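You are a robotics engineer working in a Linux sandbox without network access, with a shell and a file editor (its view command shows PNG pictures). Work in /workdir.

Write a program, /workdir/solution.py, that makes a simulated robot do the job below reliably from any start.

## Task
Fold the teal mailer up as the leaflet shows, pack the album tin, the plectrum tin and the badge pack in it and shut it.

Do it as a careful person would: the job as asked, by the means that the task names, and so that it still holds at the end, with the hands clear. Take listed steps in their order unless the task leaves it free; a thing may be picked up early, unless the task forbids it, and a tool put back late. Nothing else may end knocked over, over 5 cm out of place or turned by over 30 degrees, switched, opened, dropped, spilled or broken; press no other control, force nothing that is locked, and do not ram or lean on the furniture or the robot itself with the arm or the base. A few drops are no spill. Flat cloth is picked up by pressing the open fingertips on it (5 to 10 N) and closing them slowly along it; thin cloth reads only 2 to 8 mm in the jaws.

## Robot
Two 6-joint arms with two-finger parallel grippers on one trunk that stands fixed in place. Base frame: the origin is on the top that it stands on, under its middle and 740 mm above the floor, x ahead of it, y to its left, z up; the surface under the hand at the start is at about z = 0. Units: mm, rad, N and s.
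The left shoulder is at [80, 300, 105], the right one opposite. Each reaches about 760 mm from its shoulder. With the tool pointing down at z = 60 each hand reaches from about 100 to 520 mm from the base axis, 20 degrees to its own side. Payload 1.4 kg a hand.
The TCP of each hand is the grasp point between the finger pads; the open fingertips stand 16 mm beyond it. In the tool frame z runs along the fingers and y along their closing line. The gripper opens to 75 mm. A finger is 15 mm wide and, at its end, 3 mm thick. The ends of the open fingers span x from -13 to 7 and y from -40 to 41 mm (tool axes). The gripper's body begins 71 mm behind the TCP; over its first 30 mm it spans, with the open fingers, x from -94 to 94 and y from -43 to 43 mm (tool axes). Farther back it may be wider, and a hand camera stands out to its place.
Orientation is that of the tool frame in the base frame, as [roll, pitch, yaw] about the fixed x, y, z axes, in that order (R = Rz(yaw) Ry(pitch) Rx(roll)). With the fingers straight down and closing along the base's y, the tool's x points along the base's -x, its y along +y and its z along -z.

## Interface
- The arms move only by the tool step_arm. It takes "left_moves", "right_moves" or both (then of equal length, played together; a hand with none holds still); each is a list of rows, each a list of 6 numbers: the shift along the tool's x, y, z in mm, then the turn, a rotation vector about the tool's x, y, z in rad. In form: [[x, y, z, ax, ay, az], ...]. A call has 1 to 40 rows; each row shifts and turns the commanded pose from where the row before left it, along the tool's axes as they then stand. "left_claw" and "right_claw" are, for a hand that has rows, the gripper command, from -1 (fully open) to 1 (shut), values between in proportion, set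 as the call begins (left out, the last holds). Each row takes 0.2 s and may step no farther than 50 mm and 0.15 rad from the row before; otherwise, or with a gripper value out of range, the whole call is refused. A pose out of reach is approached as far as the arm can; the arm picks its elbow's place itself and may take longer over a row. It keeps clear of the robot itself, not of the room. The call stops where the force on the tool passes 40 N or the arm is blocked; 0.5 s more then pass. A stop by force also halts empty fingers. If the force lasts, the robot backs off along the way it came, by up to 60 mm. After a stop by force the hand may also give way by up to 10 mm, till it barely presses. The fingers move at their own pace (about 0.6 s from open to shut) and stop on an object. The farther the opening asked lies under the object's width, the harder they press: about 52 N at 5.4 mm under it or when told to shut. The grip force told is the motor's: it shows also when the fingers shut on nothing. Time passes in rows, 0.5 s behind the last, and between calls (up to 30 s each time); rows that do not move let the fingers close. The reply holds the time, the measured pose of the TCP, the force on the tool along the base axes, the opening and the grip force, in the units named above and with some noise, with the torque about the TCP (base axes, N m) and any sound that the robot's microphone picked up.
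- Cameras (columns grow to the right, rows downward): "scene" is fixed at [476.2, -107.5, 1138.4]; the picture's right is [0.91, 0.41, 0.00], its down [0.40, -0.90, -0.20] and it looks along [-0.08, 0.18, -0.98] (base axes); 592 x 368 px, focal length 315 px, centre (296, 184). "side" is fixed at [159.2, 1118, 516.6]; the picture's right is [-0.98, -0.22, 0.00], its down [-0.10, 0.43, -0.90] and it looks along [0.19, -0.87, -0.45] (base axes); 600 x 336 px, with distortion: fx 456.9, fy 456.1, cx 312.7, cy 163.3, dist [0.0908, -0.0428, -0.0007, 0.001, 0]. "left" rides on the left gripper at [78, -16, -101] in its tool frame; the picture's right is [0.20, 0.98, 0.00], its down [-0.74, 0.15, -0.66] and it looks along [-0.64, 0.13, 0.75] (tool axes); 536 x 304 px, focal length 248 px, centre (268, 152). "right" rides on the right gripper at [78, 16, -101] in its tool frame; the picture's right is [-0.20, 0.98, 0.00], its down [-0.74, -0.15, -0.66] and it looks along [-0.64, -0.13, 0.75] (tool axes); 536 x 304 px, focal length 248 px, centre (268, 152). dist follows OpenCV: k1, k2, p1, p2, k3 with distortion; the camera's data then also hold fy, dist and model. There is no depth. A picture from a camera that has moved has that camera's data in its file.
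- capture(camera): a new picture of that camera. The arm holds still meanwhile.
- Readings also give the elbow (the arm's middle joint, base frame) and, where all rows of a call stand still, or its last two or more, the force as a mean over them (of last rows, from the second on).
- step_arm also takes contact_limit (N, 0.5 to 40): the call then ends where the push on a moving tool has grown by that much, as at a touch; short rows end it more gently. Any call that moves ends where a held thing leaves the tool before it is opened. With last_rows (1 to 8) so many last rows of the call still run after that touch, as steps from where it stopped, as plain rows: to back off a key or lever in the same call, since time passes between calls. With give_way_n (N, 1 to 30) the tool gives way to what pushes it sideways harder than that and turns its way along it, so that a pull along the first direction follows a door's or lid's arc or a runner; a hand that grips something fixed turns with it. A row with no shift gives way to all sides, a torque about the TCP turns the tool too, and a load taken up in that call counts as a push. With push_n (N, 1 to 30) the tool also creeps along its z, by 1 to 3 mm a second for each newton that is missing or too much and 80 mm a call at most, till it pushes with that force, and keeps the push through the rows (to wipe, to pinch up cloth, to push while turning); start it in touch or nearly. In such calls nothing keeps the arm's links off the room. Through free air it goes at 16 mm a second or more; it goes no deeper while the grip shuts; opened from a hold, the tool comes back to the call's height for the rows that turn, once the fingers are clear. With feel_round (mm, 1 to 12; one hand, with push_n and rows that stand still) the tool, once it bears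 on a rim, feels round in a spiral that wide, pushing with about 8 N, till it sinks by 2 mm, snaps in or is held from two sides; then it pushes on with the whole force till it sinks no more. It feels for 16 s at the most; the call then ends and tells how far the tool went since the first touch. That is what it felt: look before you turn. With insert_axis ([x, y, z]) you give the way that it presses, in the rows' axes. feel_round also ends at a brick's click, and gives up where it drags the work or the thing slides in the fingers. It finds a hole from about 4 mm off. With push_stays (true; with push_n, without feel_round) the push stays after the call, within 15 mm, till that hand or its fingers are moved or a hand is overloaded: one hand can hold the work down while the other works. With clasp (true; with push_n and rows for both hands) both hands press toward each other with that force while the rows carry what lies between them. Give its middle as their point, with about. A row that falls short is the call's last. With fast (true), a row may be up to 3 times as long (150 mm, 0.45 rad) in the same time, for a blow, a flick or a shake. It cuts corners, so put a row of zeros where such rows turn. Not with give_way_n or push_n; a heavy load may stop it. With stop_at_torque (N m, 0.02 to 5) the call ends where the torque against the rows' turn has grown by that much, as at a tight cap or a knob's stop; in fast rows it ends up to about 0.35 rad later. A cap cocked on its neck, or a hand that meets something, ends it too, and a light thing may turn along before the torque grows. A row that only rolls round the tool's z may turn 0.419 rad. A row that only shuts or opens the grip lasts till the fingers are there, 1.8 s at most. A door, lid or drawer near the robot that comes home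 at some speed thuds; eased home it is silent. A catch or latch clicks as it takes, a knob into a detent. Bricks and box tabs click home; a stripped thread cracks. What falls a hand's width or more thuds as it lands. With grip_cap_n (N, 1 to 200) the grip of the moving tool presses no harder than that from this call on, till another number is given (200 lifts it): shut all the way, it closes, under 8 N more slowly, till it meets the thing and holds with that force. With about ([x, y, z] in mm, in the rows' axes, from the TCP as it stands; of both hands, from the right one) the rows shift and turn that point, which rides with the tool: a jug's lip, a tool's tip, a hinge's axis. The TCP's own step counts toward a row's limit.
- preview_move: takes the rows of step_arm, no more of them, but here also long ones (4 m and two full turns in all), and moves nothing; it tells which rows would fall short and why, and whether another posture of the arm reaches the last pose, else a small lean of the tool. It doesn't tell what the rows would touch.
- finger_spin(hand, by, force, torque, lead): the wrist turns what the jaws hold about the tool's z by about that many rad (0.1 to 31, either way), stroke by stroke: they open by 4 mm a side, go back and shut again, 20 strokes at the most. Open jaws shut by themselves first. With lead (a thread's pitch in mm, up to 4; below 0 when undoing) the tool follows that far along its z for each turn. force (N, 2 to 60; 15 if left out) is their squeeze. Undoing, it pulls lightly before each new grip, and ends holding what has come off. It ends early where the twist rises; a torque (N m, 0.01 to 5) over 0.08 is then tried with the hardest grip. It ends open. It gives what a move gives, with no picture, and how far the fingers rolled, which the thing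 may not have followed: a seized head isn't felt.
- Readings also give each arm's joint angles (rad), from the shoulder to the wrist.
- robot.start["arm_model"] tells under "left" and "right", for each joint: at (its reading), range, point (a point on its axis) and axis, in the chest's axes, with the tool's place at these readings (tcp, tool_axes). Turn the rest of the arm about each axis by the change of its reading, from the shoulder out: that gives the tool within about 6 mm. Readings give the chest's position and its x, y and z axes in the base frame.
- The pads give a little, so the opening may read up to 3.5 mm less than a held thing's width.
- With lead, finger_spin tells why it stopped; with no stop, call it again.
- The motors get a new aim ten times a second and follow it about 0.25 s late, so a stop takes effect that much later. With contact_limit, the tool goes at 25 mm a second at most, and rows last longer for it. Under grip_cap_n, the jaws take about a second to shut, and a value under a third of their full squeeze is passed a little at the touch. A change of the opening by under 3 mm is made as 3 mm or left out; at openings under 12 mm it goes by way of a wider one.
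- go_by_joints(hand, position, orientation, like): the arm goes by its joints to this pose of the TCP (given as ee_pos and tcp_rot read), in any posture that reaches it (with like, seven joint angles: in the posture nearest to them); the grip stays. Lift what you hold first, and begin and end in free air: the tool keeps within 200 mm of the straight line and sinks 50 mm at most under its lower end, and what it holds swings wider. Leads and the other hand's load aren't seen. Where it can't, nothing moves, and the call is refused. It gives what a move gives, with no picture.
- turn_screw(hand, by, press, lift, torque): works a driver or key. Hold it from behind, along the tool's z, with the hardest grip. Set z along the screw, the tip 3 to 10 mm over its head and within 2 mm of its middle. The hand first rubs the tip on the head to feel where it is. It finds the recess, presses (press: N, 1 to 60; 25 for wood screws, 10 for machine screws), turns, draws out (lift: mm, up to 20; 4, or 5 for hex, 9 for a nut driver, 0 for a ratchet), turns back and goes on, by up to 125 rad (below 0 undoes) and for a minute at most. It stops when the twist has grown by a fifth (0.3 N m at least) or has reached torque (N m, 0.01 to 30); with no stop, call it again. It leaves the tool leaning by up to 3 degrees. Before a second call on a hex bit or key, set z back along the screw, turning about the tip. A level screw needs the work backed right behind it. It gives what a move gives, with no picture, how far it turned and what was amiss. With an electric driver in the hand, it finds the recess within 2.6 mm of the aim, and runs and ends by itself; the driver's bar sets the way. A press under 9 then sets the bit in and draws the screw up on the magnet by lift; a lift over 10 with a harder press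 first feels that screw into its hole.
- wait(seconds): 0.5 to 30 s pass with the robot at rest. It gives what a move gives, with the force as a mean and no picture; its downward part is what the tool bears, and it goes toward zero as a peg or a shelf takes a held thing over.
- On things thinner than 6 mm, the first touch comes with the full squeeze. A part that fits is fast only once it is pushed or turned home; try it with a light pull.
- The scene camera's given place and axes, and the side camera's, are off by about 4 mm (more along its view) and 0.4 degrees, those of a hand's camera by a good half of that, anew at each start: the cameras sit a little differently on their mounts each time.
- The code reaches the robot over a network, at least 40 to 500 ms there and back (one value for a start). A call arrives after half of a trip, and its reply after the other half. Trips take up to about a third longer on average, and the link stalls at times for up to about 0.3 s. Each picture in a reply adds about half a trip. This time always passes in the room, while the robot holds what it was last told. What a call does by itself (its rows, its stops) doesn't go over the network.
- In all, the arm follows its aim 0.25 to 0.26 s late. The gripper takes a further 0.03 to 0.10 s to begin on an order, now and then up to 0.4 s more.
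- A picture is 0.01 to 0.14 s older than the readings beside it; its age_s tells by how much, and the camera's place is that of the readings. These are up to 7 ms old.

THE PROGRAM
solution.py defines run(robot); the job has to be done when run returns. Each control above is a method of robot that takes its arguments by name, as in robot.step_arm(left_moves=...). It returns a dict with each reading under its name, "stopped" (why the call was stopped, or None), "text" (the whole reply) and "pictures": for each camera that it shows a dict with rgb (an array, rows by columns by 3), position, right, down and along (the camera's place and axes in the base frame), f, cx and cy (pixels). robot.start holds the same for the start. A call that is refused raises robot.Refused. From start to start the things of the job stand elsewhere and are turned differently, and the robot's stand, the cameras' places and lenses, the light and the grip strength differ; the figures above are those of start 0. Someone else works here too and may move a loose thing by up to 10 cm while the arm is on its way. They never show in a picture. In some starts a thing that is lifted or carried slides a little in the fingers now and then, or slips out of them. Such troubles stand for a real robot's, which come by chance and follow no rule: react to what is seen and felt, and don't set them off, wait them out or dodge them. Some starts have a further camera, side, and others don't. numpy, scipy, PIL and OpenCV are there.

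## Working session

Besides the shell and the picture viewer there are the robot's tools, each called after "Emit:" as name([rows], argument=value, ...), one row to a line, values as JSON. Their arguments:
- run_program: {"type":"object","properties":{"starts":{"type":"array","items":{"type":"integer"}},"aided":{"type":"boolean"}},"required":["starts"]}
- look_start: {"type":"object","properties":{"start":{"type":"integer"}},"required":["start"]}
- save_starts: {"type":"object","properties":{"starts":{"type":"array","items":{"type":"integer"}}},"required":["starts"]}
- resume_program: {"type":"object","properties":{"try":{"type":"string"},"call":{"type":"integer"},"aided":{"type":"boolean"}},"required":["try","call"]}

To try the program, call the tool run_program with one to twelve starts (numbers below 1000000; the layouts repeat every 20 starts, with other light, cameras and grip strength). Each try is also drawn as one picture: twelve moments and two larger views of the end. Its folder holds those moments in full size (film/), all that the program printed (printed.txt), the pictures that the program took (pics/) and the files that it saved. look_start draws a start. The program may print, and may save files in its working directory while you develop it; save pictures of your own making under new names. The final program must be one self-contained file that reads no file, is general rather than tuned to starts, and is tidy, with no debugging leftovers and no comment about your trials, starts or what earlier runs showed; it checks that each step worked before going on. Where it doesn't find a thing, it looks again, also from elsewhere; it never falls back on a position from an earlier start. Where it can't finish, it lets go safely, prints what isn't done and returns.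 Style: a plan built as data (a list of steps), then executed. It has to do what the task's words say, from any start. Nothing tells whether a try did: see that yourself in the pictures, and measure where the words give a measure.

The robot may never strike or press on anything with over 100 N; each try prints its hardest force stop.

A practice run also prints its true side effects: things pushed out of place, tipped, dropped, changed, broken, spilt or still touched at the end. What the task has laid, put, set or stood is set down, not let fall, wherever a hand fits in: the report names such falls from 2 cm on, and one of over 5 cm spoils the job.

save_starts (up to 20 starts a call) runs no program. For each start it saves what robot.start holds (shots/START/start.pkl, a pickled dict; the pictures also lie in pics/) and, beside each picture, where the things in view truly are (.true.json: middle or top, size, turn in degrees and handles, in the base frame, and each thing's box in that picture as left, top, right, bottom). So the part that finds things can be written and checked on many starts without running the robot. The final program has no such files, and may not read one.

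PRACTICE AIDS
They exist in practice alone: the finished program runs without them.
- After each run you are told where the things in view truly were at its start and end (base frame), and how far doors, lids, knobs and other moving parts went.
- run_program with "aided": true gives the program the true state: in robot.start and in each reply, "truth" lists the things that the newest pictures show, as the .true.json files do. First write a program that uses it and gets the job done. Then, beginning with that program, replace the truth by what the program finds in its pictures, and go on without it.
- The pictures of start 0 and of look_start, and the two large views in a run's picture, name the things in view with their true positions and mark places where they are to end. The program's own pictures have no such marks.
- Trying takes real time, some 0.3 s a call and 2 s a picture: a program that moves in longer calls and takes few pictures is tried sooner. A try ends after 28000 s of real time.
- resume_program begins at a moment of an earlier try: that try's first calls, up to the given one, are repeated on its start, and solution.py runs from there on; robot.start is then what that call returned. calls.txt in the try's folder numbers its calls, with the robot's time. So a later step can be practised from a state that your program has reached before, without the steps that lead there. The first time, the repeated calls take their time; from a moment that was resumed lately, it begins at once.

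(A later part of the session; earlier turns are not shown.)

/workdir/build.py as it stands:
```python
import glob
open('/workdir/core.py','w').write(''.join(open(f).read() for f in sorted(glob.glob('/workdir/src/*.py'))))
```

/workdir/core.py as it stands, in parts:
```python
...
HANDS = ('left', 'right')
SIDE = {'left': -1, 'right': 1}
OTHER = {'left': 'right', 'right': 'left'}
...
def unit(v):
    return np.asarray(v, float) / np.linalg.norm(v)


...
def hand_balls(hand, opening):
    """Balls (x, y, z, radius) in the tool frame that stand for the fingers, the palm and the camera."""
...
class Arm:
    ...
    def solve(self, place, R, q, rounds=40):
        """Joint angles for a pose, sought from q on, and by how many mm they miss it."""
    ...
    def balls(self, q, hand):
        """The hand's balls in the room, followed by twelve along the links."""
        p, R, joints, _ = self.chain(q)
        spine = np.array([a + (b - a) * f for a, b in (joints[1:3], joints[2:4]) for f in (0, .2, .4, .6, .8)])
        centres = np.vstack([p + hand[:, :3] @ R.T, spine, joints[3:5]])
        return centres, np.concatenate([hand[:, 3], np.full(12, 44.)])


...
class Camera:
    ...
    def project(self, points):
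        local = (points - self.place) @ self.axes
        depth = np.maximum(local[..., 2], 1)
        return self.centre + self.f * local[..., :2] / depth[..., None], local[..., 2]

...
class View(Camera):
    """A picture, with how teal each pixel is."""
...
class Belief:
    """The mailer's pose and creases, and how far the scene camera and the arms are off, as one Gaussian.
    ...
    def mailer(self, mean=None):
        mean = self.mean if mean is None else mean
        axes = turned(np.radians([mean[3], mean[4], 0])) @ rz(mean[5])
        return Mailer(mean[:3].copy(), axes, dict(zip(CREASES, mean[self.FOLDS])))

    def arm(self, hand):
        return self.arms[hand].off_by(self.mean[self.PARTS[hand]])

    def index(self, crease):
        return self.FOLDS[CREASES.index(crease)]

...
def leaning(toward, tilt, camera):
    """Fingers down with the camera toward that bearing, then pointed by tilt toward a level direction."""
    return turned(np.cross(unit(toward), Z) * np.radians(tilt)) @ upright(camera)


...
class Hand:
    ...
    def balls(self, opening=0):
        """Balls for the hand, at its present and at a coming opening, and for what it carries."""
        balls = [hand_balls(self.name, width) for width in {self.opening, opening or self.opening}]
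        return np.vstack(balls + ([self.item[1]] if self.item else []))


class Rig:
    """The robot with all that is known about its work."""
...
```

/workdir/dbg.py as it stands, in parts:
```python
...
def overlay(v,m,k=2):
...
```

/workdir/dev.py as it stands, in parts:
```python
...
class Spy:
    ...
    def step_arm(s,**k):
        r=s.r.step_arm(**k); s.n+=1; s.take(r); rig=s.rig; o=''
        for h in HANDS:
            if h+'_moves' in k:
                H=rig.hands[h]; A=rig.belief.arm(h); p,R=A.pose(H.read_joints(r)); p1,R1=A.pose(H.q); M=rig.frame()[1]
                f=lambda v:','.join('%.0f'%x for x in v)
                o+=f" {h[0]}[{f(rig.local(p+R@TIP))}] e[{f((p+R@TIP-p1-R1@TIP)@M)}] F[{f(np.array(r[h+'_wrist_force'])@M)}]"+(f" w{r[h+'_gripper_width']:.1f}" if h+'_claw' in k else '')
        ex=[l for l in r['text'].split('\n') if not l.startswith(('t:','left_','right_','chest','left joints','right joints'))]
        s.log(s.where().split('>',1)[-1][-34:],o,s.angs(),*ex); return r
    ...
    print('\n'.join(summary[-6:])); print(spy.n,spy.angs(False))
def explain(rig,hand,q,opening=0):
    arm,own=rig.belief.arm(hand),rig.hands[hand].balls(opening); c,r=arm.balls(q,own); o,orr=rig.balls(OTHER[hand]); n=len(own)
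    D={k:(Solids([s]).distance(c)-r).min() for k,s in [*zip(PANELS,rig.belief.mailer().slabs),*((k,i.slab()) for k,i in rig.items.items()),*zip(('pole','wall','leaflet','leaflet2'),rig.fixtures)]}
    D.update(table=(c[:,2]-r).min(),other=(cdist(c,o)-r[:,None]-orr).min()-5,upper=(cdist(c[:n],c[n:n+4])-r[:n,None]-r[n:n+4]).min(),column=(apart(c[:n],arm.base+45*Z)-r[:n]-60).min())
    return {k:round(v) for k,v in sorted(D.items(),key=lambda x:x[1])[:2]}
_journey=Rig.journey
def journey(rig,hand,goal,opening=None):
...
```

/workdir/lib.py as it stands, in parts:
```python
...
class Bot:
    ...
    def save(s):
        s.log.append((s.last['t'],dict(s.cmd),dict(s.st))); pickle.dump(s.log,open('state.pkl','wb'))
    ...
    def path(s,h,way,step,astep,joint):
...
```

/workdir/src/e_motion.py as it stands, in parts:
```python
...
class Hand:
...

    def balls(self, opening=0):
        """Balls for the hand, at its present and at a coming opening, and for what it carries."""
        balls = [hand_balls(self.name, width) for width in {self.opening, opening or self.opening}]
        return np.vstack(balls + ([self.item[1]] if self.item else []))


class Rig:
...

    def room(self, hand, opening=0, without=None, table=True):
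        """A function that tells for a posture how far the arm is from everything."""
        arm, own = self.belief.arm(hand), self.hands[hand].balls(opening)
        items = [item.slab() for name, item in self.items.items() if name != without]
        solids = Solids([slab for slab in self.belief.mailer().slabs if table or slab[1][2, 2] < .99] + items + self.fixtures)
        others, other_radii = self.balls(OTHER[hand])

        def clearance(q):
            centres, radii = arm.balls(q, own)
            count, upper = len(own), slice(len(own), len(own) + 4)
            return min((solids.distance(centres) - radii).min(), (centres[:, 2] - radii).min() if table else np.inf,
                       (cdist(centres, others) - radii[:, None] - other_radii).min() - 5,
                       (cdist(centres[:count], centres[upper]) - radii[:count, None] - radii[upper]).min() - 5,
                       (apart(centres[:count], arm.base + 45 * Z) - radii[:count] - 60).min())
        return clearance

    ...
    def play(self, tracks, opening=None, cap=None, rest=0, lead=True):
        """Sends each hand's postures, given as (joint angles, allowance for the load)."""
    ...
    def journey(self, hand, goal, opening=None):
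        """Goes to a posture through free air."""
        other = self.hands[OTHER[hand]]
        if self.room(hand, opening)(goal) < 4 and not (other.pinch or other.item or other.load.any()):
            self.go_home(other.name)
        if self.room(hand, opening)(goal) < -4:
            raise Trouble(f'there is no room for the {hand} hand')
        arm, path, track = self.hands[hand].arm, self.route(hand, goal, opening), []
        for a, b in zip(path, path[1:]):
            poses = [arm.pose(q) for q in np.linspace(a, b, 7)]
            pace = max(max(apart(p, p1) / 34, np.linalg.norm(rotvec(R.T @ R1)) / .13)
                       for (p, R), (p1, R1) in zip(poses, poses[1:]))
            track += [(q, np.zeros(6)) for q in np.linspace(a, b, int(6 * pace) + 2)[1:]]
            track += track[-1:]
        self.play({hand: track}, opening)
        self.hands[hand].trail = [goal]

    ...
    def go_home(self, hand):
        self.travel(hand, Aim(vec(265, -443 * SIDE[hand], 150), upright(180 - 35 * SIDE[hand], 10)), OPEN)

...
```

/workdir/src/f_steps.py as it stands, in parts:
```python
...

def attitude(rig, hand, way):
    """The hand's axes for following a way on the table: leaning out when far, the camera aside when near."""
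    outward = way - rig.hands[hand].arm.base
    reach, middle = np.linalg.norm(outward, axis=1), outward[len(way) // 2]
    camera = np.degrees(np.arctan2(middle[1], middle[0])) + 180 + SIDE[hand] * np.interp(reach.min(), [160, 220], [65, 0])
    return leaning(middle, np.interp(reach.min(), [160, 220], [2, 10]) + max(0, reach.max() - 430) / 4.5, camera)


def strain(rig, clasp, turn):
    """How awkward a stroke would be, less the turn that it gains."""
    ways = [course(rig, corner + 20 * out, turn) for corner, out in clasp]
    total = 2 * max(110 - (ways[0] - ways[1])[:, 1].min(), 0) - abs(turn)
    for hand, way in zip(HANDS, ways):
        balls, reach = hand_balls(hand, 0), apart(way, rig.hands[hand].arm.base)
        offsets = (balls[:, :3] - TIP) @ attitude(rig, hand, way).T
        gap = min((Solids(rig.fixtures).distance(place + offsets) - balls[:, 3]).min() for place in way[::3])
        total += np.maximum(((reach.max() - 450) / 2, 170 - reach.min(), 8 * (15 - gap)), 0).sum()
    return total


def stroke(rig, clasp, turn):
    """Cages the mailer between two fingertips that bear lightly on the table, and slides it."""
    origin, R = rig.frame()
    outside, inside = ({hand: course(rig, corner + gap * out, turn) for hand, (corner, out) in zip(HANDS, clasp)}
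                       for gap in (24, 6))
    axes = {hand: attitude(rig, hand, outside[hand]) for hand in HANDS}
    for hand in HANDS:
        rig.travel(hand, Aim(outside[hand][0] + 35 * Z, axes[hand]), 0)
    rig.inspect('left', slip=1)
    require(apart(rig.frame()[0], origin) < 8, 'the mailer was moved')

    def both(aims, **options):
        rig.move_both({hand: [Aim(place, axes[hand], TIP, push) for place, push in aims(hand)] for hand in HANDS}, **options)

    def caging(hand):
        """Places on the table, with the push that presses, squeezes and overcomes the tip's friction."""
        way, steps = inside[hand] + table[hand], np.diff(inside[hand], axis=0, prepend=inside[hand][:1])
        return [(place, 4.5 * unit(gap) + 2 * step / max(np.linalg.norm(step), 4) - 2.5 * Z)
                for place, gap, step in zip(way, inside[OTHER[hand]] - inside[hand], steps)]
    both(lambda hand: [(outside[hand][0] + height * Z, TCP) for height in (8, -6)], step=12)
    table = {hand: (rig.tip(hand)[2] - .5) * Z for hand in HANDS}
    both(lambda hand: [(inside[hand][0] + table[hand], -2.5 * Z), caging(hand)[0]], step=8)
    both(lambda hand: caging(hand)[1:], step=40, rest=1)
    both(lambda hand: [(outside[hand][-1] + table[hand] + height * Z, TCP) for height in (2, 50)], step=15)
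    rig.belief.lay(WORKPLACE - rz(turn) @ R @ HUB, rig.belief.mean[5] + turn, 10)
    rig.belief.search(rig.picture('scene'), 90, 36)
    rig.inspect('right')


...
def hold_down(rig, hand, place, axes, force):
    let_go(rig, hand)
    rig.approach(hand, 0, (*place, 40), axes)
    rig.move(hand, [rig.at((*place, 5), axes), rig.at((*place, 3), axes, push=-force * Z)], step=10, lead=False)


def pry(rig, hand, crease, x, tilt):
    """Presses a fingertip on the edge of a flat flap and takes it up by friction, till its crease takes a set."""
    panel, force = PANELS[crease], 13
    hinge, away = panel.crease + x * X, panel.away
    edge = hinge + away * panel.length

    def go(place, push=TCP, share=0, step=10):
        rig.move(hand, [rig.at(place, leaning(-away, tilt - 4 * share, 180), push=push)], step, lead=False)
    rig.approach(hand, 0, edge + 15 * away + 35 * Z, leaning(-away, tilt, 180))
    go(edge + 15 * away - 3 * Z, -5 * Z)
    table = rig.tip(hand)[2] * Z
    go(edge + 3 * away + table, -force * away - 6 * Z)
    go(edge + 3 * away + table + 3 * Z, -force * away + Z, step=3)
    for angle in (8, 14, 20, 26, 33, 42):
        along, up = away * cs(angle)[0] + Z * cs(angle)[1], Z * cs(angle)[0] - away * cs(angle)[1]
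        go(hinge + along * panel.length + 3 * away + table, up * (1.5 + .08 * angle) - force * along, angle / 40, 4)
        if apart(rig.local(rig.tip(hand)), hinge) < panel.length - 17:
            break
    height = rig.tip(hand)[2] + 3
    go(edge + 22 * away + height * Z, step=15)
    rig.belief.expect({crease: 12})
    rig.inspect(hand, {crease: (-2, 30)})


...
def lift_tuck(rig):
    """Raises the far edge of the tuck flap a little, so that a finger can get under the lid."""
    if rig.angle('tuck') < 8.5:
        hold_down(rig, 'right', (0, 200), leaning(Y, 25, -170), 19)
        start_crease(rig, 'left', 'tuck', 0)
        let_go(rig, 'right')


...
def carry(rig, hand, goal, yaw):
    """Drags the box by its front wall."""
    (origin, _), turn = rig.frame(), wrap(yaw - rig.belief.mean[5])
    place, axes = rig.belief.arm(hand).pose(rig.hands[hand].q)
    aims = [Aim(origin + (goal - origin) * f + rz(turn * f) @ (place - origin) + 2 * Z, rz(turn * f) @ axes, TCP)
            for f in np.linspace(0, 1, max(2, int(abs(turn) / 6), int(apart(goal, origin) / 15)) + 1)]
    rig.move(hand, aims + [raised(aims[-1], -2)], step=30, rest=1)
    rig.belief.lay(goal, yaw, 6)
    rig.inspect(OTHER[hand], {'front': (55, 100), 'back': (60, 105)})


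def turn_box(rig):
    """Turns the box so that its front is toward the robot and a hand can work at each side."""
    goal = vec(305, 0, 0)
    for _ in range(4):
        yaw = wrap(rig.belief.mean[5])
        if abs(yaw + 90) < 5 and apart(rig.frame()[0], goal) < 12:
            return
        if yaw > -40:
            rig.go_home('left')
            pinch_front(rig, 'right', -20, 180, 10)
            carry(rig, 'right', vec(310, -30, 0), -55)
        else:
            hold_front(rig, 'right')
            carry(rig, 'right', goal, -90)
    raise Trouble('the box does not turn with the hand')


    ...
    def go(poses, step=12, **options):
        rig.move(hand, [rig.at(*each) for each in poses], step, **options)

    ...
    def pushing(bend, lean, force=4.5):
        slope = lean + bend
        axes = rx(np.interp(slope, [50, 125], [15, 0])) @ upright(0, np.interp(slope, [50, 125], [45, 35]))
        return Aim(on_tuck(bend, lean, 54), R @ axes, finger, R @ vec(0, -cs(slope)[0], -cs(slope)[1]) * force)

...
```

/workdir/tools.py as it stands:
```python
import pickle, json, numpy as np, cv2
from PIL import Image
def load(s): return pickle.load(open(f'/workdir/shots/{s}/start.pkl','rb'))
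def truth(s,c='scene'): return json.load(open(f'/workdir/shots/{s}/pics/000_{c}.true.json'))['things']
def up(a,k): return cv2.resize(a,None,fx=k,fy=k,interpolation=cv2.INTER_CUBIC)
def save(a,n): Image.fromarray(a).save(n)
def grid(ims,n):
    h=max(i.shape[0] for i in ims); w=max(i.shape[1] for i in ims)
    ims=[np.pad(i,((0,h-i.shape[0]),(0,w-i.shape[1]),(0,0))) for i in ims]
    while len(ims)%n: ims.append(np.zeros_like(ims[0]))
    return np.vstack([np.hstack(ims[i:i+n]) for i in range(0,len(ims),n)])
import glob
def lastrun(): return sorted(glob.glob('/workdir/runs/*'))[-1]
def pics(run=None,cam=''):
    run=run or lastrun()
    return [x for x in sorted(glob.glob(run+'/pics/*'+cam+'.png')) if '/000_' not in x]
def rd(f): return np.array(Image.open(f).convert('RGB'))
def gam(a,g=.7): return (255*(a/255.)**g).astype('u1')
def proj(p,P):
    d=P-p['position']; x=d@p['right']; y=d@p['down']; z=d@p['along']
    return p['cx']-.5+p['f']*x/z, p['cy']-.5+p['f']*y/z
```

Emit:
resume_program(try="049_start0", call=60, aided=true)

```text
start 0: the program ran to its end; ended at 236 s after 88 calls; force stops 0; side effects: mo box lid is still touched; mo box flap is still touched; picture: runs/052_start0/film.png
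truly, at the start (base frame, mm): teal mailer middle [213.0, 84.0, 2.0], turned -88.0 degrees; album tin middle [390.0, -226.0, 8.0], turned -145.0 degrees; teal mailer inside top [217.0, 84.0, 3.0], turned -88.0 degrees; plectrum tin middle [542.0, -287.0, 8.0], turned -101.0 degrees; badge pack middle [487.0, -135.0, 8.0], turned 1.0 degrees; teal mailer left lid wing middle [398.0, 205.0, 2.0], turned to 0.0 degrees (shut 90.0, open 0.0); teal mailer left back ear middle [302.0, 209.0, 2.0], turned to 0.0 degrees (shut 90.0, open 0.0); teal mailer left inner wall middle [205.0, 298.0, 2.0], turned to 0.0 degrees (shut 90.0, open 0.0); teal mailer left wall top middle [206.0, 259.0, 2.0], turned to 0.0 degrees (shut 90.0, open 0.0); teal mailer lid middle [402.0, 91.0, 2.0], turned to -0.0 degrees (shut 90.0, open 0.0); teal mailer left outer wall middle [208.0, 219.0, 2.0], turned to -0.0 degrees (shut 90.0, open 0.0); teal mailer tuck flap middle [492.0, 94.0, 2.0], turned to -0.0 degrees (shut 90.0, open 0.0); teal mailer back wall middle [308.0, 87.0, 2.0], turned to -0.0 degrees (shut 90.0, open 0.0); teal mailer right inner wall middle [220.0, -130.0, 2.0], turned to 0.0 degrees (shut 90.0, open 0.0); teal mailer right lid wing middle [406.0, -23.0, 2.0], turned to 0.0 degrees (shut 90.0, open 0.0); teal mailer right wall top middle [219.0, -91.0, 2.0], turned to 0.0 degrees (shut 90.0, open 0.0)
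truly, at the end (base frame, mm): teal mailer middle [347.0, -125.0, 2.0], turned 1.0 degrees; album tin middle [226.0, -421.0, 8.0], turned -179.0 degrees; teal mailer inside top [347.0, -121.0, 3.0], turned 1.0 degrees; plectrum tin middle [434.0, -422.0, 8.0], turned 0.0 degrees; badge pack middle [330.0, -423.0, 8.0], turned 0.0 degrees; teal mailer lid middle [345.0, 65.0, 1.0], turned to 0.0 degrees (shut 90.0, open 0.0); teal mailer tuck flap middle [344.0, 153.0, 14.0], turned to 22.0 degrees (shut 90.0, open 0.0); teal mailer back wall middle [346.0, -29.0, 2.0], turned to -0.0 degrees (shut 90.0, open 0.0); teal mailer left lid wing middle [231.0, 64.0, 2.0], turned to 0.9 degrees (shut 90.0, open 0.0); teal mailer right lid wing middle [459.0, 66.0, 2.0], turned to 0.1 degrees (shut 90.0, open 0.0); teal mailer left back ear middle [224.0, -32.0, 2.0], turned to 0.4 degrees (shut 90.0, open 0.0); teal mailer right back ear middle [467.0, -29.0, 2.0], turned to 0.2 degrees (shut 90.0, open 0.0); teal mailer left outer wall middle [212.0, -126.0, 2.0], turned to 0.0 degrees (shut 90.0, open 0.0); teal mailer right outer wall middle [482.0, -123.0, 2.0], turned to 0.0 degrees (shut 90.0, open 0.0); teal mailer left wall top middle [172.0, -126.0, 2.0], turned to 0.2 degrees (shut 90.0, open 0.0); teal mailer right wall top middle [522.0, -123.0, 2.0], turned to 0.2 degrees (shut 90.0, open 0.0)
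truly, parts that move: teal mailer left lid wing turns from 90 (shut) to 0 (open) degrees: 0 at the start, 0 to 1 on the way, 0.9 at the end; teal mailer left back ear turns from 90 (shut) to 0 (open) degrees: 0 at the start, 0 to 0.7 on the way, 0.4 at the end; teal mailer left inner wall turns from 90 (shut) to 0 (open) degrees: 0 at the start, 0 to 0.1 on the way, 0.1 at the end; teal mailer left wall top turns from 90 (shut) to 0 (open) degrees: 0 at the start, 0 to 0.4 on the way, 0.2 at the end; teal mailer lid turns from 90 (shut) to 0 (open) degrees: -0 at the start, -0 to -0 on the way, 0 at the end; teal mailer left outer wall turns from 90 (shut) to 0 (open) degrees: -0 at the start, -0 to 0.1 on the way, 0 at the end; teal mailer tuck flap turns from 90 (shut) to 0 (open) degrees: -0 at the start, -0 to 22 on the way, 22 at the end; teal mailer back wall turns from 90 (shut) to 0 (open) degrees: -0 at the start, -0.1 to -0 on the way, -0 at the end
!148 the arm fell short.
FAILED lift the edge of the tuck flap
148 T=22 @347,-125,0,1
```

```bash
cd /workdir; grep -vE "stroke>travel|vantage  " runs/052_start0/log.txt | tail -n +8 | cut -c1-300
```

```text
75   LOOK left d[-1,2,0.6]
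76 stroke  l[-165,-79,-2] e[0,-3,4] F[-0,0,10] r[167,74,-0] e[2,-1,6] F[-1,1,11] 
77 stroke  l[-149,-64,-1] e[3,-1,2] F[-3,-2,1] r[150,65,1] e[-2,2,2] F[4,4,2]  @280,-74,0,-88
78 stroke  l[-29,-116,0] e[14,11,3] F[-4,-2,1] r[89,155,3] e[-1,-20,4] F[5,-5,4]  @310,-128,0,-52
79 stroke  l[-45,-146,45] e[-1,-1,-3] F[-1,1,-4] r[92,194,46] e[2,1,-3] F[-0,-2,-2]  @323,-130,0,-51
82   LOOK right d[0,2,1.0]
86   LOOK left d[-0,2,0.8]
87 stroke  l[-166,76,-2] e[-2,1,4] F[0,-1,8] r[165,-77,-0] e[-1,-1,5] F[-1,0,8] 
88 stroke  l[-145,61,-1] e[7,-2,2] F[-3,1,2] r[156,-69,-0] e[3,-6,1] F[5,-4,4]  @326,-134,0,-51
89 stroke  l[-116,-47,3] e[33,2,6] F[-3,2,1] r[119,83,2] e[-23,-21,3] F[1,-7,6]  @337,-86,0,-21
90 stroke  l[-169,-50,43] e[-1,0,-4] F[1,0,-4] r[160,105,44] e[-1,-1,-5] F[-0,0,-2]  @340,-86,0,-21
93   LOOK right d[-0,2,0.9]
97   LOOK left d[-1,2,0.9]
98 stroke  l[-165,77,-2] e[0,1,4] F[-0,-0,9] r[165,-77,0] e[-0,-1,6] F[0,0,6] 
99 stroke  l[-140,63,1] e[12,-0,3] F[-2,1,1] r[155,-68,0] e[2,-5,1] F[5,-3,5]  @345,-88,0,-22
100 stroke  l[-128,-26,3] e[26,-13,5] F[-3,5,0] r[157,-30,2] e[-19,-2,2] F[-2,-5,4]  @339,-85,0,-11
101 stroke  l[-172,-5,45] e[-2,0,-3] F[-0,1,-2] r[191,-37,45] e[-1,-2,-4] F[-3,-2,-3]  @335,-82,0,-11
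104   LOOK right d[-1,2,0.3]
108   LOOK left d[-1,2,0.3]
109 stroke  l[-166,77,-2] e[-1,1,4] F[-2,1,10] r[164,-75,1] e[-1,1,7] F[3,1,7] 
110 stroke  l[-145,66,-1] e[7,3,1] F[-6,5,-1] r[155,-66,1] e[3,-3,0] F[6,-1,5]  @339,-83,0,-11
111 stroke  l[-141,-2,-1] e[8,-10,1] F[-6,7,-0] r[176,-59,3] e[2,0,3] F[-2,-3,3]  @346,-119,0,1
112 stroke  l[-165,19,45] e[-2,0,-3] F[1,1,-2] r[192,-70,50] e[3,-1,-0] F[-1,-0,-2]  @348,-120,0,1
115   LOOK right d[-0,2,0.5]
115 ## line the cameras up there t=164  @348,-120,0,1
117   LOOK left d[-0,2,0.4]
119   LOOK left d[-1,2,0.5]
121   LOOK left d[-0,2,0.5]
123   LOOK left d[-1,2,0.5]
124 go_home>travel  l[-69,564,150] e[-1,1,0] F[0,-0,-2] w75.0 
126   LOOK right d[-1,2,0.4]
128   LOOK right d[-1,2,0.4]
130   LOOK right d[-1,2,0.4]
132   LOOK right d[-1,2,0.4]
133 go_home>travel  r[-92,-324,148] e[-2,-1,-2] F[0,-1,1] w75.0 
133 ## lift the edge of the tuck flap t=214  @348,-120,0,1
134 hold_down>approach>travel  r[-2,201,39] e[-2,1,-1] F[-3,-2,-0] w0.0 
136   LOOK right d[-1,2,0.5]
137 hold_down  r[-2,194,-1] e[-2,-6,-4] F[1,1,19] 
138 start_crease>pry>approach>travel  l[-1,328,36] e[-1,0,1] F[-2,1,1] w0.0 
140   LOOK left d[-0,2,0.5]
141 start_crease>pry  l[-0,328,-3] e[-0,0,-0] F[-2,1,5] 
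142 start_crease>pry  l[0,309,-4] e[0,-7,-1] F[-5,14,5] 
143 start_crease>pry  l[1,307,-1] e[1,-9,-0] F[1,12,-2] T=2 @348,-122,0,1
144 start_crease>pry  l[1,306,3] e[1,-9,-3] F[-1,12,-2] T=5
145 start_crease>pry  l[1,305,8] e[1,-9,-5] F[-1,12,-2] T=9
146 start_crease>pry  l[2,302,14] e[2,-10,-5] F[-3,13,-2] T=15 @347,-124,0,1
147 start_crease>pry  l[2,300,20] e[2,-9,-6] F[-2,13,-2] T=20
148 start_crease>pry  l[2,299,22] e[2,-6,-11] F[-2,11,-1] T=22 left hand out of reach, approached as far as the arm can: row 2 (row 2: the arm would meet the other arm; short by 3.0 mm and 0.0 rad)
148 !! Trying to lift the edge of the tuck flap: the arm fell short.
148 ## END t=236 cpu=11 T=22 @347,-125,0,1
```

```bash
cd /workdir; python - <<'E'
p='dev.py'; s=open(p).read()
s=s.replace("""        ex=[l for l in r['text']""","""        g=cmd_gap(rig)
        if g<15: o+=' GAP%.0f'%g
        ex=[l for l in r['text']""")
s=s.replace("_journey=Rig.journey","""def cmd_gap(rig):
    B=[]
    for h in HANDS:
        H=rig.hands[h]; B.append(H.arm.balls(H.arm.solve(*H.command,H.q)[0],hand_balls(h,H.opening)))
    return (cdist(B[0][0],B[1][0])-B[0][1][:,None]-B[1][1]).min()
_journey=Rig.journey""")
open(p,'w').write(s)
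p='src/f_steps.py'; s=open(p).read()
a=s.index("def attitude(rig, hand, way):"); b=s.index("def strain(")
s=s[:a]+'''def attitude(rig, hand, way, pushing):
    """The hand's axes for pushing along a way on the table. It leans out when far, and so that the fingers'
    slanted side does not ride up on the card; near its own shoulder it turns the camera aside."""
    outward = way - rig.hands[hand].arm.base
    reach, middle = np.linalg.norm(outward, axis=1), unit(outward[len(way) // 2])
    lean = min(14 + 13 * middle @ unit(pushing[len(way) // 2]), np.interp(reach.min(), [160, 280], [2, 27]))
    camera = np.degrees(np.arctan2(middle[1], middle[0])) + 180 + SIDE[hand] * np.interp(reach.min(), [160, 220], [65, 0])
    return leaning(middle, max(lean, (reach.max() - 395) / 4.5), camera)


'''+s[b:]
s=s.replace("    for hand, way in zip(HANDS, ways):\n","    for hand, way, other in zip(HANDS, ways, ways[::-1]):\n").replace("attitude(rig, hand, way).T","attitude(rig, hand, way, other - way).T")
s=s.replace("attitude(rig, hand, outside[hand]) for hand","attitude(rig, hand, outside[hand], inside[OTHER[hand]] - inside[hand]) for hand")
s=s.replace("4.5 * unit(gap) + 2 * step / max(np.linalg.norm(step), 4) - 2.5 * Z)","4 * unit(gap) + 3 * step / max(np.linalg.norm(step), 4) - 4 * Z)").replace("(inside[hand][0] + table[hand], -2.5 * Z)","(inside[hand][0] + table[hand], -3 * Z)")
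open(p,'w').write(s)
E
python build.py; python tmp/fake.py "" 0; grep -E "GAP|MARGIN|!!|##" /tmp/dry/log.txt | cut -c1-130 | tail -n +5
```

```text
365 
53 ## slide the mailer into place t=76 
86 ## line the cameras up there t=114 
104 ## lift the edge of the tuck flap t=140 
119 start_crease>pry  l[-0,305,33] e[-0,-0,-0] F[-0,0,0] GAP14 
120 start_crease>pry  l[-0,299,41] e[0,-0,0] F[-0,0,0] GAP7 
124 ## fold up the front wall t=166 
154 ## fold up the back wall t=208 
166 fold_back  l[-55,7,27] e[-0,-0,-0] F[-0,0,0] GAP-11 
167 fold_back  l[-55,5,23] e[-0,0,-0] F[-0,0,0] GAP-1 
171 ## turn the box t=253 
190 ## fold in the left back ear t=282 
197 ## fold in the left front ear t=293 
204 ## fold in the right back ear t=306 
207 _front>pinch_front>approach>travel  l[-47,-77,104] e[-0,0,-0] F[-0,-0,0] w49.0 GAP13 
218 ## fold in the right front ear t=328 
225 ## roll the right wall t=341 
252 ## roll the left wall t=371 
253 _front>pinch_front>approach>travel  r[47,-64,106] e[0,-0,0] F[-0,0,0] w49.0 GAP12 
281 ## pack the album tin t=409 
297 ## pack the plectrum tin t=440 
311 ## pack the badge pack t=462 
326 ## fold the left wing t=486 
338 ## fold the right wing t=504 
346 ## tuck the flap in and shut the lid t=518 
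363 ## take the hands away t=553 
365 ## END t=561 cpu=23 
```

```bash
cd /workdir; python - <<'E'
p='src/f_steps.py'; s=open(p).read()
s=s.replace("hold_down(rig, 'right', (0, 200), leaning(Y, 25, -170), 19)","hold_down(rig, 'right', (0, 196), leaning(Y, 35, -170), 17)")
open(p,'w').write(s)
E
python build.py; cat > solution.py <<'E'
import sys; sys.path.insert(0,'/workdir'); import dev
def run(robot): dev.go(robot,src='052')
E
cat > L <<'E'
#!/bin/bash
# L run [from-call] [to-call] : compact log
f=$(ls -d /workdir/runs/$1_*|head -1)/log.txt
awk -v a=${2:-0} -v b=${3:-99999} '($1+0>=a && $1+0<=b) || $1+0==0 && a==0' $f | grep -vE "${SKIP:-vantage  |go_home>travel}" | sed -E 's/[a-z_>]*>([a-z_]+>[a-z_]+) /\1 /; s/-0([],])/0\1/g' | cut -c1-${W:-230}
E
chmod +x L
```

```text
(no output)
```

Emit:
resume_program(try="052_start0", call=133, aided=true)

```text
start 0: the program ran to its end; ended at 419 s after 121 calls; force stops 0; side effects: mo box front is still touched; mo box left dust is still touched; picture: runs/053_start0/film.png
truly, at the start (base frame, mm): teal mailer middle [213.0, 84.0, 2.0], turned -88.0 degrees; album tin middle [390.0, -226.0, 8.0], turned -145.0 degrees; teal mailer inside top [217.0, 84.0, 3.0], turned -88.0 degrees; plectrum tin middle [542.0, -287.0, 8.0], turned -101.0 degrees; badge pack middle [487.0, -135.0, 8.0], turned 1.0 degrees; teal mailer left lid wing middle [398.0, 205.0, 2.0], turned to 0.0 degrees (shut 90.0, open 0.0); teal mailer left back ear middle [302.0, 209.0, 2.0], turned to 0.0 degrees (shut 90.0, open 0.0); teal mailer left inner wall middle [205.0, 298.0, 2.0], turned to 0.0 degrees (shut 90.0, open 0.0); teal mailer left wall top middle [206.0, 259.0, 2.0], turned to 0.0 degrees (shut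 90.0, open 0.0); teal mailer lid middle [402.0, 91.0, 2.0], turned to -0.0 degrees (shut 90.0, open 0.0); teal mailer left outer wall middle [208.0, 219.0, 2.0], turned to -0.0 degrees (shut 90.0, open 0.0); teal mailer tuck flap middle [492.0, 94.0, 2.0], turned to -0.0 degrees (shut 90.0, open 0.0); teal mailer back wall middle [308.0, 87.0, 2.0], turned to -0.0 degrees (shut 90.0, open 0.0); teal mailer right inner wall middle [220.0, -130.0, 2.0], turned to 0.0 degrees (shut 90.0, open 0.0); teal mailer right lid wing middle [406.0, -23.0, 2.0], turned to 0.0 degrees (shut 90.0, open 0.0); teal mailer right wall top middle [219.0, -91.0, 2.0], turned to 0.0 degrees (shut 90.0, open 0.0)
truly, at the end (base frame, mm): teal mailer middle [230.0, 50.0, 2.0], turned -57.0 degrees; album tin middle [226.0, -421.0, 8.0], turned -179.0 degrees; teal mailer inside top [233.0, 52.0, 3.0], turned -57.0 degrees; plectrum tin middle [434.0, -422.0, 8.0], turned 0.0 degrees; badge pack middle [330.0, -423.0, 8.0], turned 0.0 degrees; teal mailer left lid wing middle [316.0, 236.0, 63.0], turned to 35.2 degrees (shut 90.0, open 0.0); teal mailer front wall middle [173.0, 14.0, 37.0], turned to 76.6 degrees (shut 90.0, open 0.0); teal mailer right front ear middle [232.0, -91.0, 34.0], turned to -16.7 degrees (shut 90.0, open 0.0); teal mailer right outer wall middle [303.0, -63.0, 2.0], turned to 0.1 degrees (shut 90.0, open 0.0); teal mailer left back ear middle [242.0, 202.0, 12.0], turned to -1.5 degrees (shut 90.0, open 0.0); teal mailer right wall top middle [324.0, -97.0, 2.0], turned to -0.0 degrees (shut 90.0, open 0.0); teal mailer lid middle [381.0, 148.0, 49.0], turned to 5.8 degrees (shut 90.0, open 0.0); teal mailer tuck flap middle [446.0, 189.0, 95.0], turned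 to 15.9 degrees (shut 90.0, open 0.0); teal mailer left front ear middle [102.0, 111.0, 34.0], turned to -16.3 degrees (shut 90.0, open 0.0); teal mailer back wall middle [308.0, 101.0, 13.0], turned to 19.0 degrees (shut 90.0, open 0.0); teal mailer right inner wall middle [346.0, -130.0, 2.0], turned to -0.0 degrees (shut 90.0, open 0.0)
truly, parts that move: teal mailer left lid wing turns from 90 (shut) to 0 (open) degrees: 0 at the start, 0 to 36.9 on the way, 35.2 at the end; teal mailer left back ear turns from 90 (shut) to 0 (open) degrees: 0 at the start, -40.6 to 0.7 on the way, -1.5 at the end; teal mailer left inner wall turns from 90 (shut) to 0 (open) degrees: 0 at the start, 0 to 0.1 on the way, -0 at the end; teal mailer left wall top turns from 90 (shut) to 0 (open) degrees: 0 at the start, 0 to 0.8 on the way, 0.8 at the end; teal mailer lid turns from 90 (shut) to 0 (open) degrees: -0 at the start, -0.2 to 5.8 on the way, 5.8 at the end; teal mailer left outer wall turns from 90 (shut) to 0 (open) degrees: -0 at the start, -0.1 to 0.6 on the way, 0.2 at the end; teal mailer tuck flap turns from 90 (shut) to 0 (open) degrees: -0 at the start, -0 to 41.3 on the way, 15.9 at the end; teal mailer back wall turns from 90 (shut) to 0 (open) degrees: -0 at the start, -0.1 to 152.3 on the way, 19 at the end
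!254 the mailer does not stay put.
FAILED fold in the left back ear
254 F=77 B=19 L=6 T=16 lFE=-16 lBE=-2 lWg=35 rFE=-17 rBE=-20 @230,50,0,-57
```

```bash
cd /workdir; ./L 053
```

```text
133 ## lift the edge of the tuck flap t=214  @348,-120,0,1
134 approach>travel  r[-1,196,38] e[-1,0,-2] F[-2,-4,-1] w0.0 
136   LOOK right d[0,2,0.5]
137 hold_down  r[-2,190,-1] e[-2,-6,-4] F[2,0,18] 
138 approach>travel  l[-1,329,37] e[-1,1,2] F[1,1,1] w0.0 
140   LOOK left d[0,2,0.6]
141 start_crease>pry  l[0,328,-3] e[0,0,0] F[-1,0,4] 
142 start_crease>pry  l[0,308,-4] e[0,-8,0] F[-2,14,6] 
143 start_crease>pry  l[1,307,0] e[1,-9,0] F[-2,11,0] T=3 @348,-122,0,1
144 start_crease>pry  l[1,307,3] e[1,-9,-3] F[0,11,-2] T=5
145 start_crease>pry  l[1,306,8] e[1,-8,-5] F[-2,12,-2] T=9
146 start_crease>pry  l[2,303,14] e[2,-9,-5] F[-4,13,-2] T=15
147 start_crease>pry  l[1,301,22] e[1,-9,-4] F[-2,13,-1] T=22
148 start_crease>pry  l[2,298,28] e[2,-7,-5] F[-6,14,-1] T=28 @347,-124,0,1
149 start_crease>pry  l[2,289,40] e[2,-10,-1] F[-5,15,3] T=41
150 start_crease>pry  l[4,331,41] e[4,-4,-2] F[3,-2,2] T=15
152   LOOK left d[0,3,0.2] T:16/15(54/54)
153 let_go  r[-1,199,59] e[-1,0,-4] F[3,2,-2] 
153 ## fold up the front wall t=242 T=15 @347,-123,0,1
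153    TIGHT left {'other': -61, 'floor': 35} [321. -86.  55.]
155 approach>travel  l[-28,29,38] e[-3,1,-2] F[-3,3,0] w0.0 
157   LOOK left d[0,2,0.2]
158 hold_down  l[-28,34,-2] e[-3,6,-5] F[2,-2,18] 
159 approach>travel  r[-26,-145,32] e[-1,2,-3] F[1,-1,2] w0.0 
161   LOOK right d[-1,2,0.2]
162 start_crease>pry  r[-25,-145,-1] e[0,1,2] F[0,0,8] 
163 start_crease>pry  r[-24,-129,-1] e[1,5,0] F[2,-14,8] 
164 start_crease>pry  r[-24,-123,0] e[1,12,-2] F[0,-9,-2]  @347,-116,0,0
165 start_crease>pry  r[-24,-122,4] e[1,12,-4] F[-4,-13,-2] F=4
166 start_crease>pry  r[-24,-117,9] e[1,15,-7] F[0,-10,-3] F=8 @348,-111,0,0
167 start_crease>pry  r[-24,-117,13] e[1,13,-10] F[3,-11,0] F=11
168 start_crease>pry  r[-24,-115,19] e[1,12,-12] F[-1,-12,-3] F=16
169 start_crease>pry  r[-24,-112,25] e[1,11,-13] F[1,-12,-2] F=20
170 start_crease>pry  r[-23,-107,35] e[2,9,-12] F[0,-13,0] F=30
171 start_crease>pry  r[-26,-149,35] e[-1,4,-3] F[4,2,1] F=8
173   LOOK right d[-1,1,0.1] F:9/8(57/63?)
176   LOOK right d[-2,2,0.1] F:8/8(106/114)
177 approach>travel  r[-25,-146,34] e[0,0,-1] F[-2,-1,0] w0.0 
179   LOOK right d[-2,2,0.1]
180 start_crease>pry  r[-25,-147,-2] e[0,-1,1] F[1,2,7] 
181 start_crease>pry  r[-25,-129,-1] e[0,6,1] F[0,-14,6] 
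182 start_crease>pry  r[-24,-129,0] e[1,6,-1] F[0,-13,-1]  @348,-109,0,1
183 start_crease>pry  r[-24,-128,5] e[1,6,-4] F[-1,-12,-1] F=13
184 start_crease>pry  r[-24,-125,11] e[1,7,-5] F[2,-12,0] F=18
185 start_crease>pry  r[-24,-123,18] e[1,7,-5] F[3,-9,-1] F=24
186 start_crease>pry  r[-24,-120,23] e[1,7,-7] F[-3,-14,0] F=28
187 start_crease>pry  r[-24,-116,31] e[1,7,-7] F[1,-12,2] F=35
188 start_crease>pry  r[-24,-107,42] e[1,9,-5] F[1,-11,5] F=47
189 start_crease>pry  r[-24,-152,42] e[2,2,-4] F[6,3,1] F=20
191   LOOK right d[-2,2,0.4] F:20/20(60/65)
192 approach>travel  r[-25,-156,24] e[0,-1,-1] F[0,1,1] w0.0 
194   LOOK right d[-2,2,0.5]
195 fold_front  r[-26,-120,4] e[-1,-1,0] F[5,-3,0] 
196 fold_front  r[-26,-22,40] e[-1,-5,-2] F[0,-5,3] F=133
197 fold_front  r[-26,-13,26] e[-1,-7,1] F[1,-8,19] F=150 lFE=-35 rFE=-35
198 fold_front  r[-26,-125,102] e[-1,0,-3] F[-4,4,-2] F=80 lFE=-18 rFE=-18
200   LOOK right d[-2,3,0.4] F:79/80(31/41) lFE:-45/-18(0/0?) rFE:7/-18(0/2?)
203   LOOK right d[-2,3,0.5] lFE:-18/-18(24/25) rFE:-17/-18(25/33)
204 let_go  l[-26,14,59] e[0,1,-3] F[0,2,-4] 
204 ## fold up the back wall t=314 F=80 T=15 lFE=-18 rFE=-18 @348,-110,0,1
205 approach>travel  r[-160,14,40] e[0,-1,0] F[0,0,2] w0.0 
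207   LOOK right d[-2,4,0.5]
208 hold_down  r[-167,13,0] e[-7,-2,-3] F[0,-1,16] 
209 approach>travel  l[-55,340,36] e[0,0,1] F[3,1,0] w0.0 
211   LOOK left d[-2,4,0.6]
212 fold_back  l[-56,298,5] e[-1,0,1] F[3,3,-1] 
213 fold_back  l[-53,50,84] e[2,-13,23] F[0,2,4] B=95 L=4
214 fold_back  l[-55,17,46] e[0,0,4] F[-3,5,2] GAP11 B=130
215 fold_back  l[-59,8,26] e[-4,1,-1] F[-2,8,19] GAP-19 B=148 lBE=-26 rBE=-26
216 fold_back  l[-63,8,15] e[-8,3,-8] F[0,5,24] GAP-2 F=73 B=152 L=0 lBE=-41 rBE=-41
217 fold_back  l[-53,160,86] e[2,0,1] F[2,-1,-1] B=90 L=2 lBE=-20
219   LOOK left d[-2,3,0.4] F:79/73 B:91/90(54/54) lBE:-3/-20(0/0?) rBE:-16/-41(6/6?)
222   LOOK left d[-1,3,0.3] F:79/73 lBE:-19/-20(18/18) rBE:-20/-41(10/10)
223 let_go  r[-161,14,62] e[0,-2,-1] F[0,0,-4] 
223 ## turn the box t=363 F=73 B=90 L=2 T=16 lFE=-18 lBE=-20 rFE=-18 rBE=-41 @348,-110,0,1
225 approach>travel  r[-20,-77,103] e[-3,1,1] F[-1,1,0] w49.5  @350,-111,0,1
227   LOOK right d[-3,3,0.4] rBE:-20/-41
228 pinch_front  r[-18,-73,43] e[-1,-2,0] F[0,0,3] 
229 pinch_front>grip  r[-18,-72,43] e[-1,-1,1] F[-1,-1,3] w2.3 lFE=-16 rBE=-20
230 carry  r[-105,54,43] e[-1,0,1] F[-1,-1,1] B=87 @313,-35,0,-56
232   LOOK left d[-3,2,0.9] F:74/74(23/25) B:90/87(0/0?)
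235   LOOK left d[-3,3,0.9] B:87/87(95/101)
236 let_go>grip  r[-20,-70,43] e[0,-1,1] F[0,0,2] w49.0 
237 pinch_front>let_go  r[-19,-70,102] e[0,0,0] F[0,0,-2] 
238 approach>travel  r[47,-88,102] e[0,0,1] F[0,2,1] w49.0 
240   LOOK right d[-2,3,0.8]
241 hold_front>pinch_front  r[47,-72,44] e[0,-1,0] F[0,-2,1] 
242 pinch_front>grip  r[47,-72,44] e[0,-1,0] F[1,-1,2] w2.5 
243 carry  r[-32,-73,45] e[0,-1,1] F[3,-2,2]  @307,-3,0,-90
245   LOOK left d[-2,2,0.1] F:75/73(67/75) B:86/86(46/47)
245 ## fold in the left back ear t=408 F=73 B=86 L=2 T=16 lFE=-16 lBE=-20 rFE=-17 rBE=-20 @307,-3,0,-90
246 approach>travel  l[-188,144,86] e[-3,29,21] F[2,1,4] w2.8 F=75 B=20 L=4 lBE=-2 lWg=37 @281,21,0,-79
248   MISFIT left d[24,-22,-10.9] B:86/20 lBE:-21/-2 lWg:1/37
248   LOOK left d[-2,3,0.2] B:86/20 lBE:-21/-2 lWg:1/37
249 approach>travel  l[-186,148,83] e[-1,33,18] F[0,10,3] w2.8  @255,39,0,-68
251   MISFIT left d[24,-15,-10.8] B:86/19 lBE:-21/-1 lWg:1/36
251   LOOK left d[-3,2,0.4] B:85/19 lBE:-21/-1 lWg:1/36
252 approach>travel  l[-183,151,85] e[2,36,20] F[0,10,6] w2.8 F=77 L=6 lWg=35 @230,50,0,-57
254   MISFIT left d[22,-9,-10.6] B:85/19 lBE:-21/-2 lWg:1/35
254   LOOK left d[-3,2,0.4] B:86/19 lBE:-21/-2 lWg:1/35
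254 !! Trying to fold in the left back ear: the mailer does not stay put.
254 ## END t=419 cpu=16 F=77 B=19 L=6 T=16 lFE=-16 lBE=-2 lWg=35 rFE=-17 rBE=-20 @230,50,0,-57
```

```bash
cd /workdir; cat > V <<'E'
#!/usr/bin/env python
"""V run n [n..]: overlays of looks -> tmp/v.png"""
import sys,glob; sys.path.insert(0,'/workdir')
from dbg import *
def views(d):
    out=[]
    for x in d['views']:
        v=View.__new__(View); v.__dict__.update(x); r,g,b=cv2.split(cv2.GaussianBlur(v.rgb.astype(np.float32),(0,0),.6)); v.excess=g-r-np.maximum(b-1.15*g,0)*1.5; v.teal=v.excess/(g+r+12); v.covered=None; out.append(v)
    return out
if __name__=='__main__':
    run=glob.glob(f'/workdir/runs/{sys.argv[1]}_*')[0]; ims=[]
    for n in sys.argv[2:]:
        d=pickle.load(open(f'{run}/looks/{n}.pkl','rb')); B=Belief(d['arms']); m=B.mailer(d['post'])
        for v in views(d):
            if v.name=='scene':
                c=v.project(m.place)[0].astype(int); im=overlay(v,m,3); x,y=np.clip(c[0]-90,0,v.size[0]-180)*3,np.clip(c[1]-70,0,v.size[1]-120)*3; ims.append(im[y:y+360,x:x+540])
            else: ims.append(cv2.resize(overlay(v,m,2),None,fx=.6,fy=.6,interpolation=cv2.INTER_AREA))
    save(grid(ims,2),'/workdir/tmp/v.png')
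E
chmod +x V; ./V 053 245 248
```

```text
(no output)
```

View /workdir/tmp/v.png

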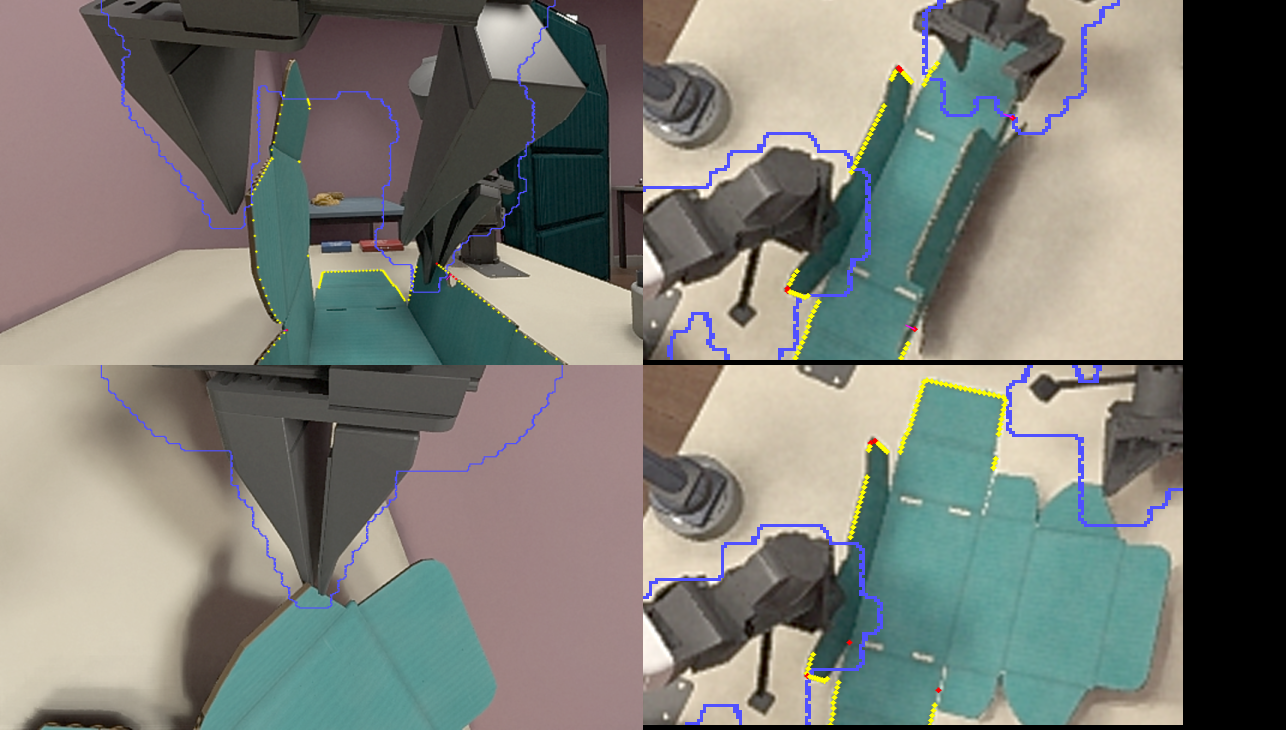

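```bash
cd /workdir; python - <<'E'
p='src/f_steps.py'; s=open(p).read()
s=s.replace('''    """Drags the box by its front wall."""
''','''    """Drags the box by its front wall."""
    rig.go_home(OTHER[hand])
''')
s=s.replace("            rig.go_home('left')\n            pinch_front","            pinch_front")
s=s.replace("for angle in (8, 14, 20, 26, 33, 42):","for angle in (8, 14, 20, 26, 33, 42, 50):")
open(p,'w').write(s)
p='src/e_motion.py'; s=open(p).read()
s=s.replace("for width in {self.opening, opening or self.opening}]","for width in np.unique(np.linspace(self.opening, opening, 3))]")
s=s.replace('''    def balls(self, opening=0):
        """Balls for the hand, at its present and at a coming opening, and for what it carries."""
''','''    def balls(self, opening=None):
        """Balls for the hand, on the way to a coming opening too, and for what it carries."""
        opening = self.opening if opening is None else opening
''')
s=s.replace("def room(self, hand, opening=0,","def room(self, hand, opening=None,")
s=s.replace('''        self.play({hand: track}, opening)
        self.hands[hand].trail = [goal]''','''        clearance = self.room(hand, opening)
        if opening not in (None, self.hands[hand].opening) and clearance(path[0]) < 8:
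            clear = next((i for i, (q, _) in enumerate(track) if clearance(q) > 12), len(track) - 1)
            self.play({hand: track[:clear + 1]})
            track = track[clear:]
        self.play({hand: track}, opening)
        self.hands[hand].trail = [goal]''')
open(p,'w').write(s)
p='dev.py'; s=open(p).read()
s=s.replace("def explain(rig,hand,q,opening=0)","def explain(rig,hand,q,opening=None)")
open(p,'w').write(s)
E
python build.py; sed -i "s/src='052'/src='053'/" solution.py
```

```text
(no output)
```

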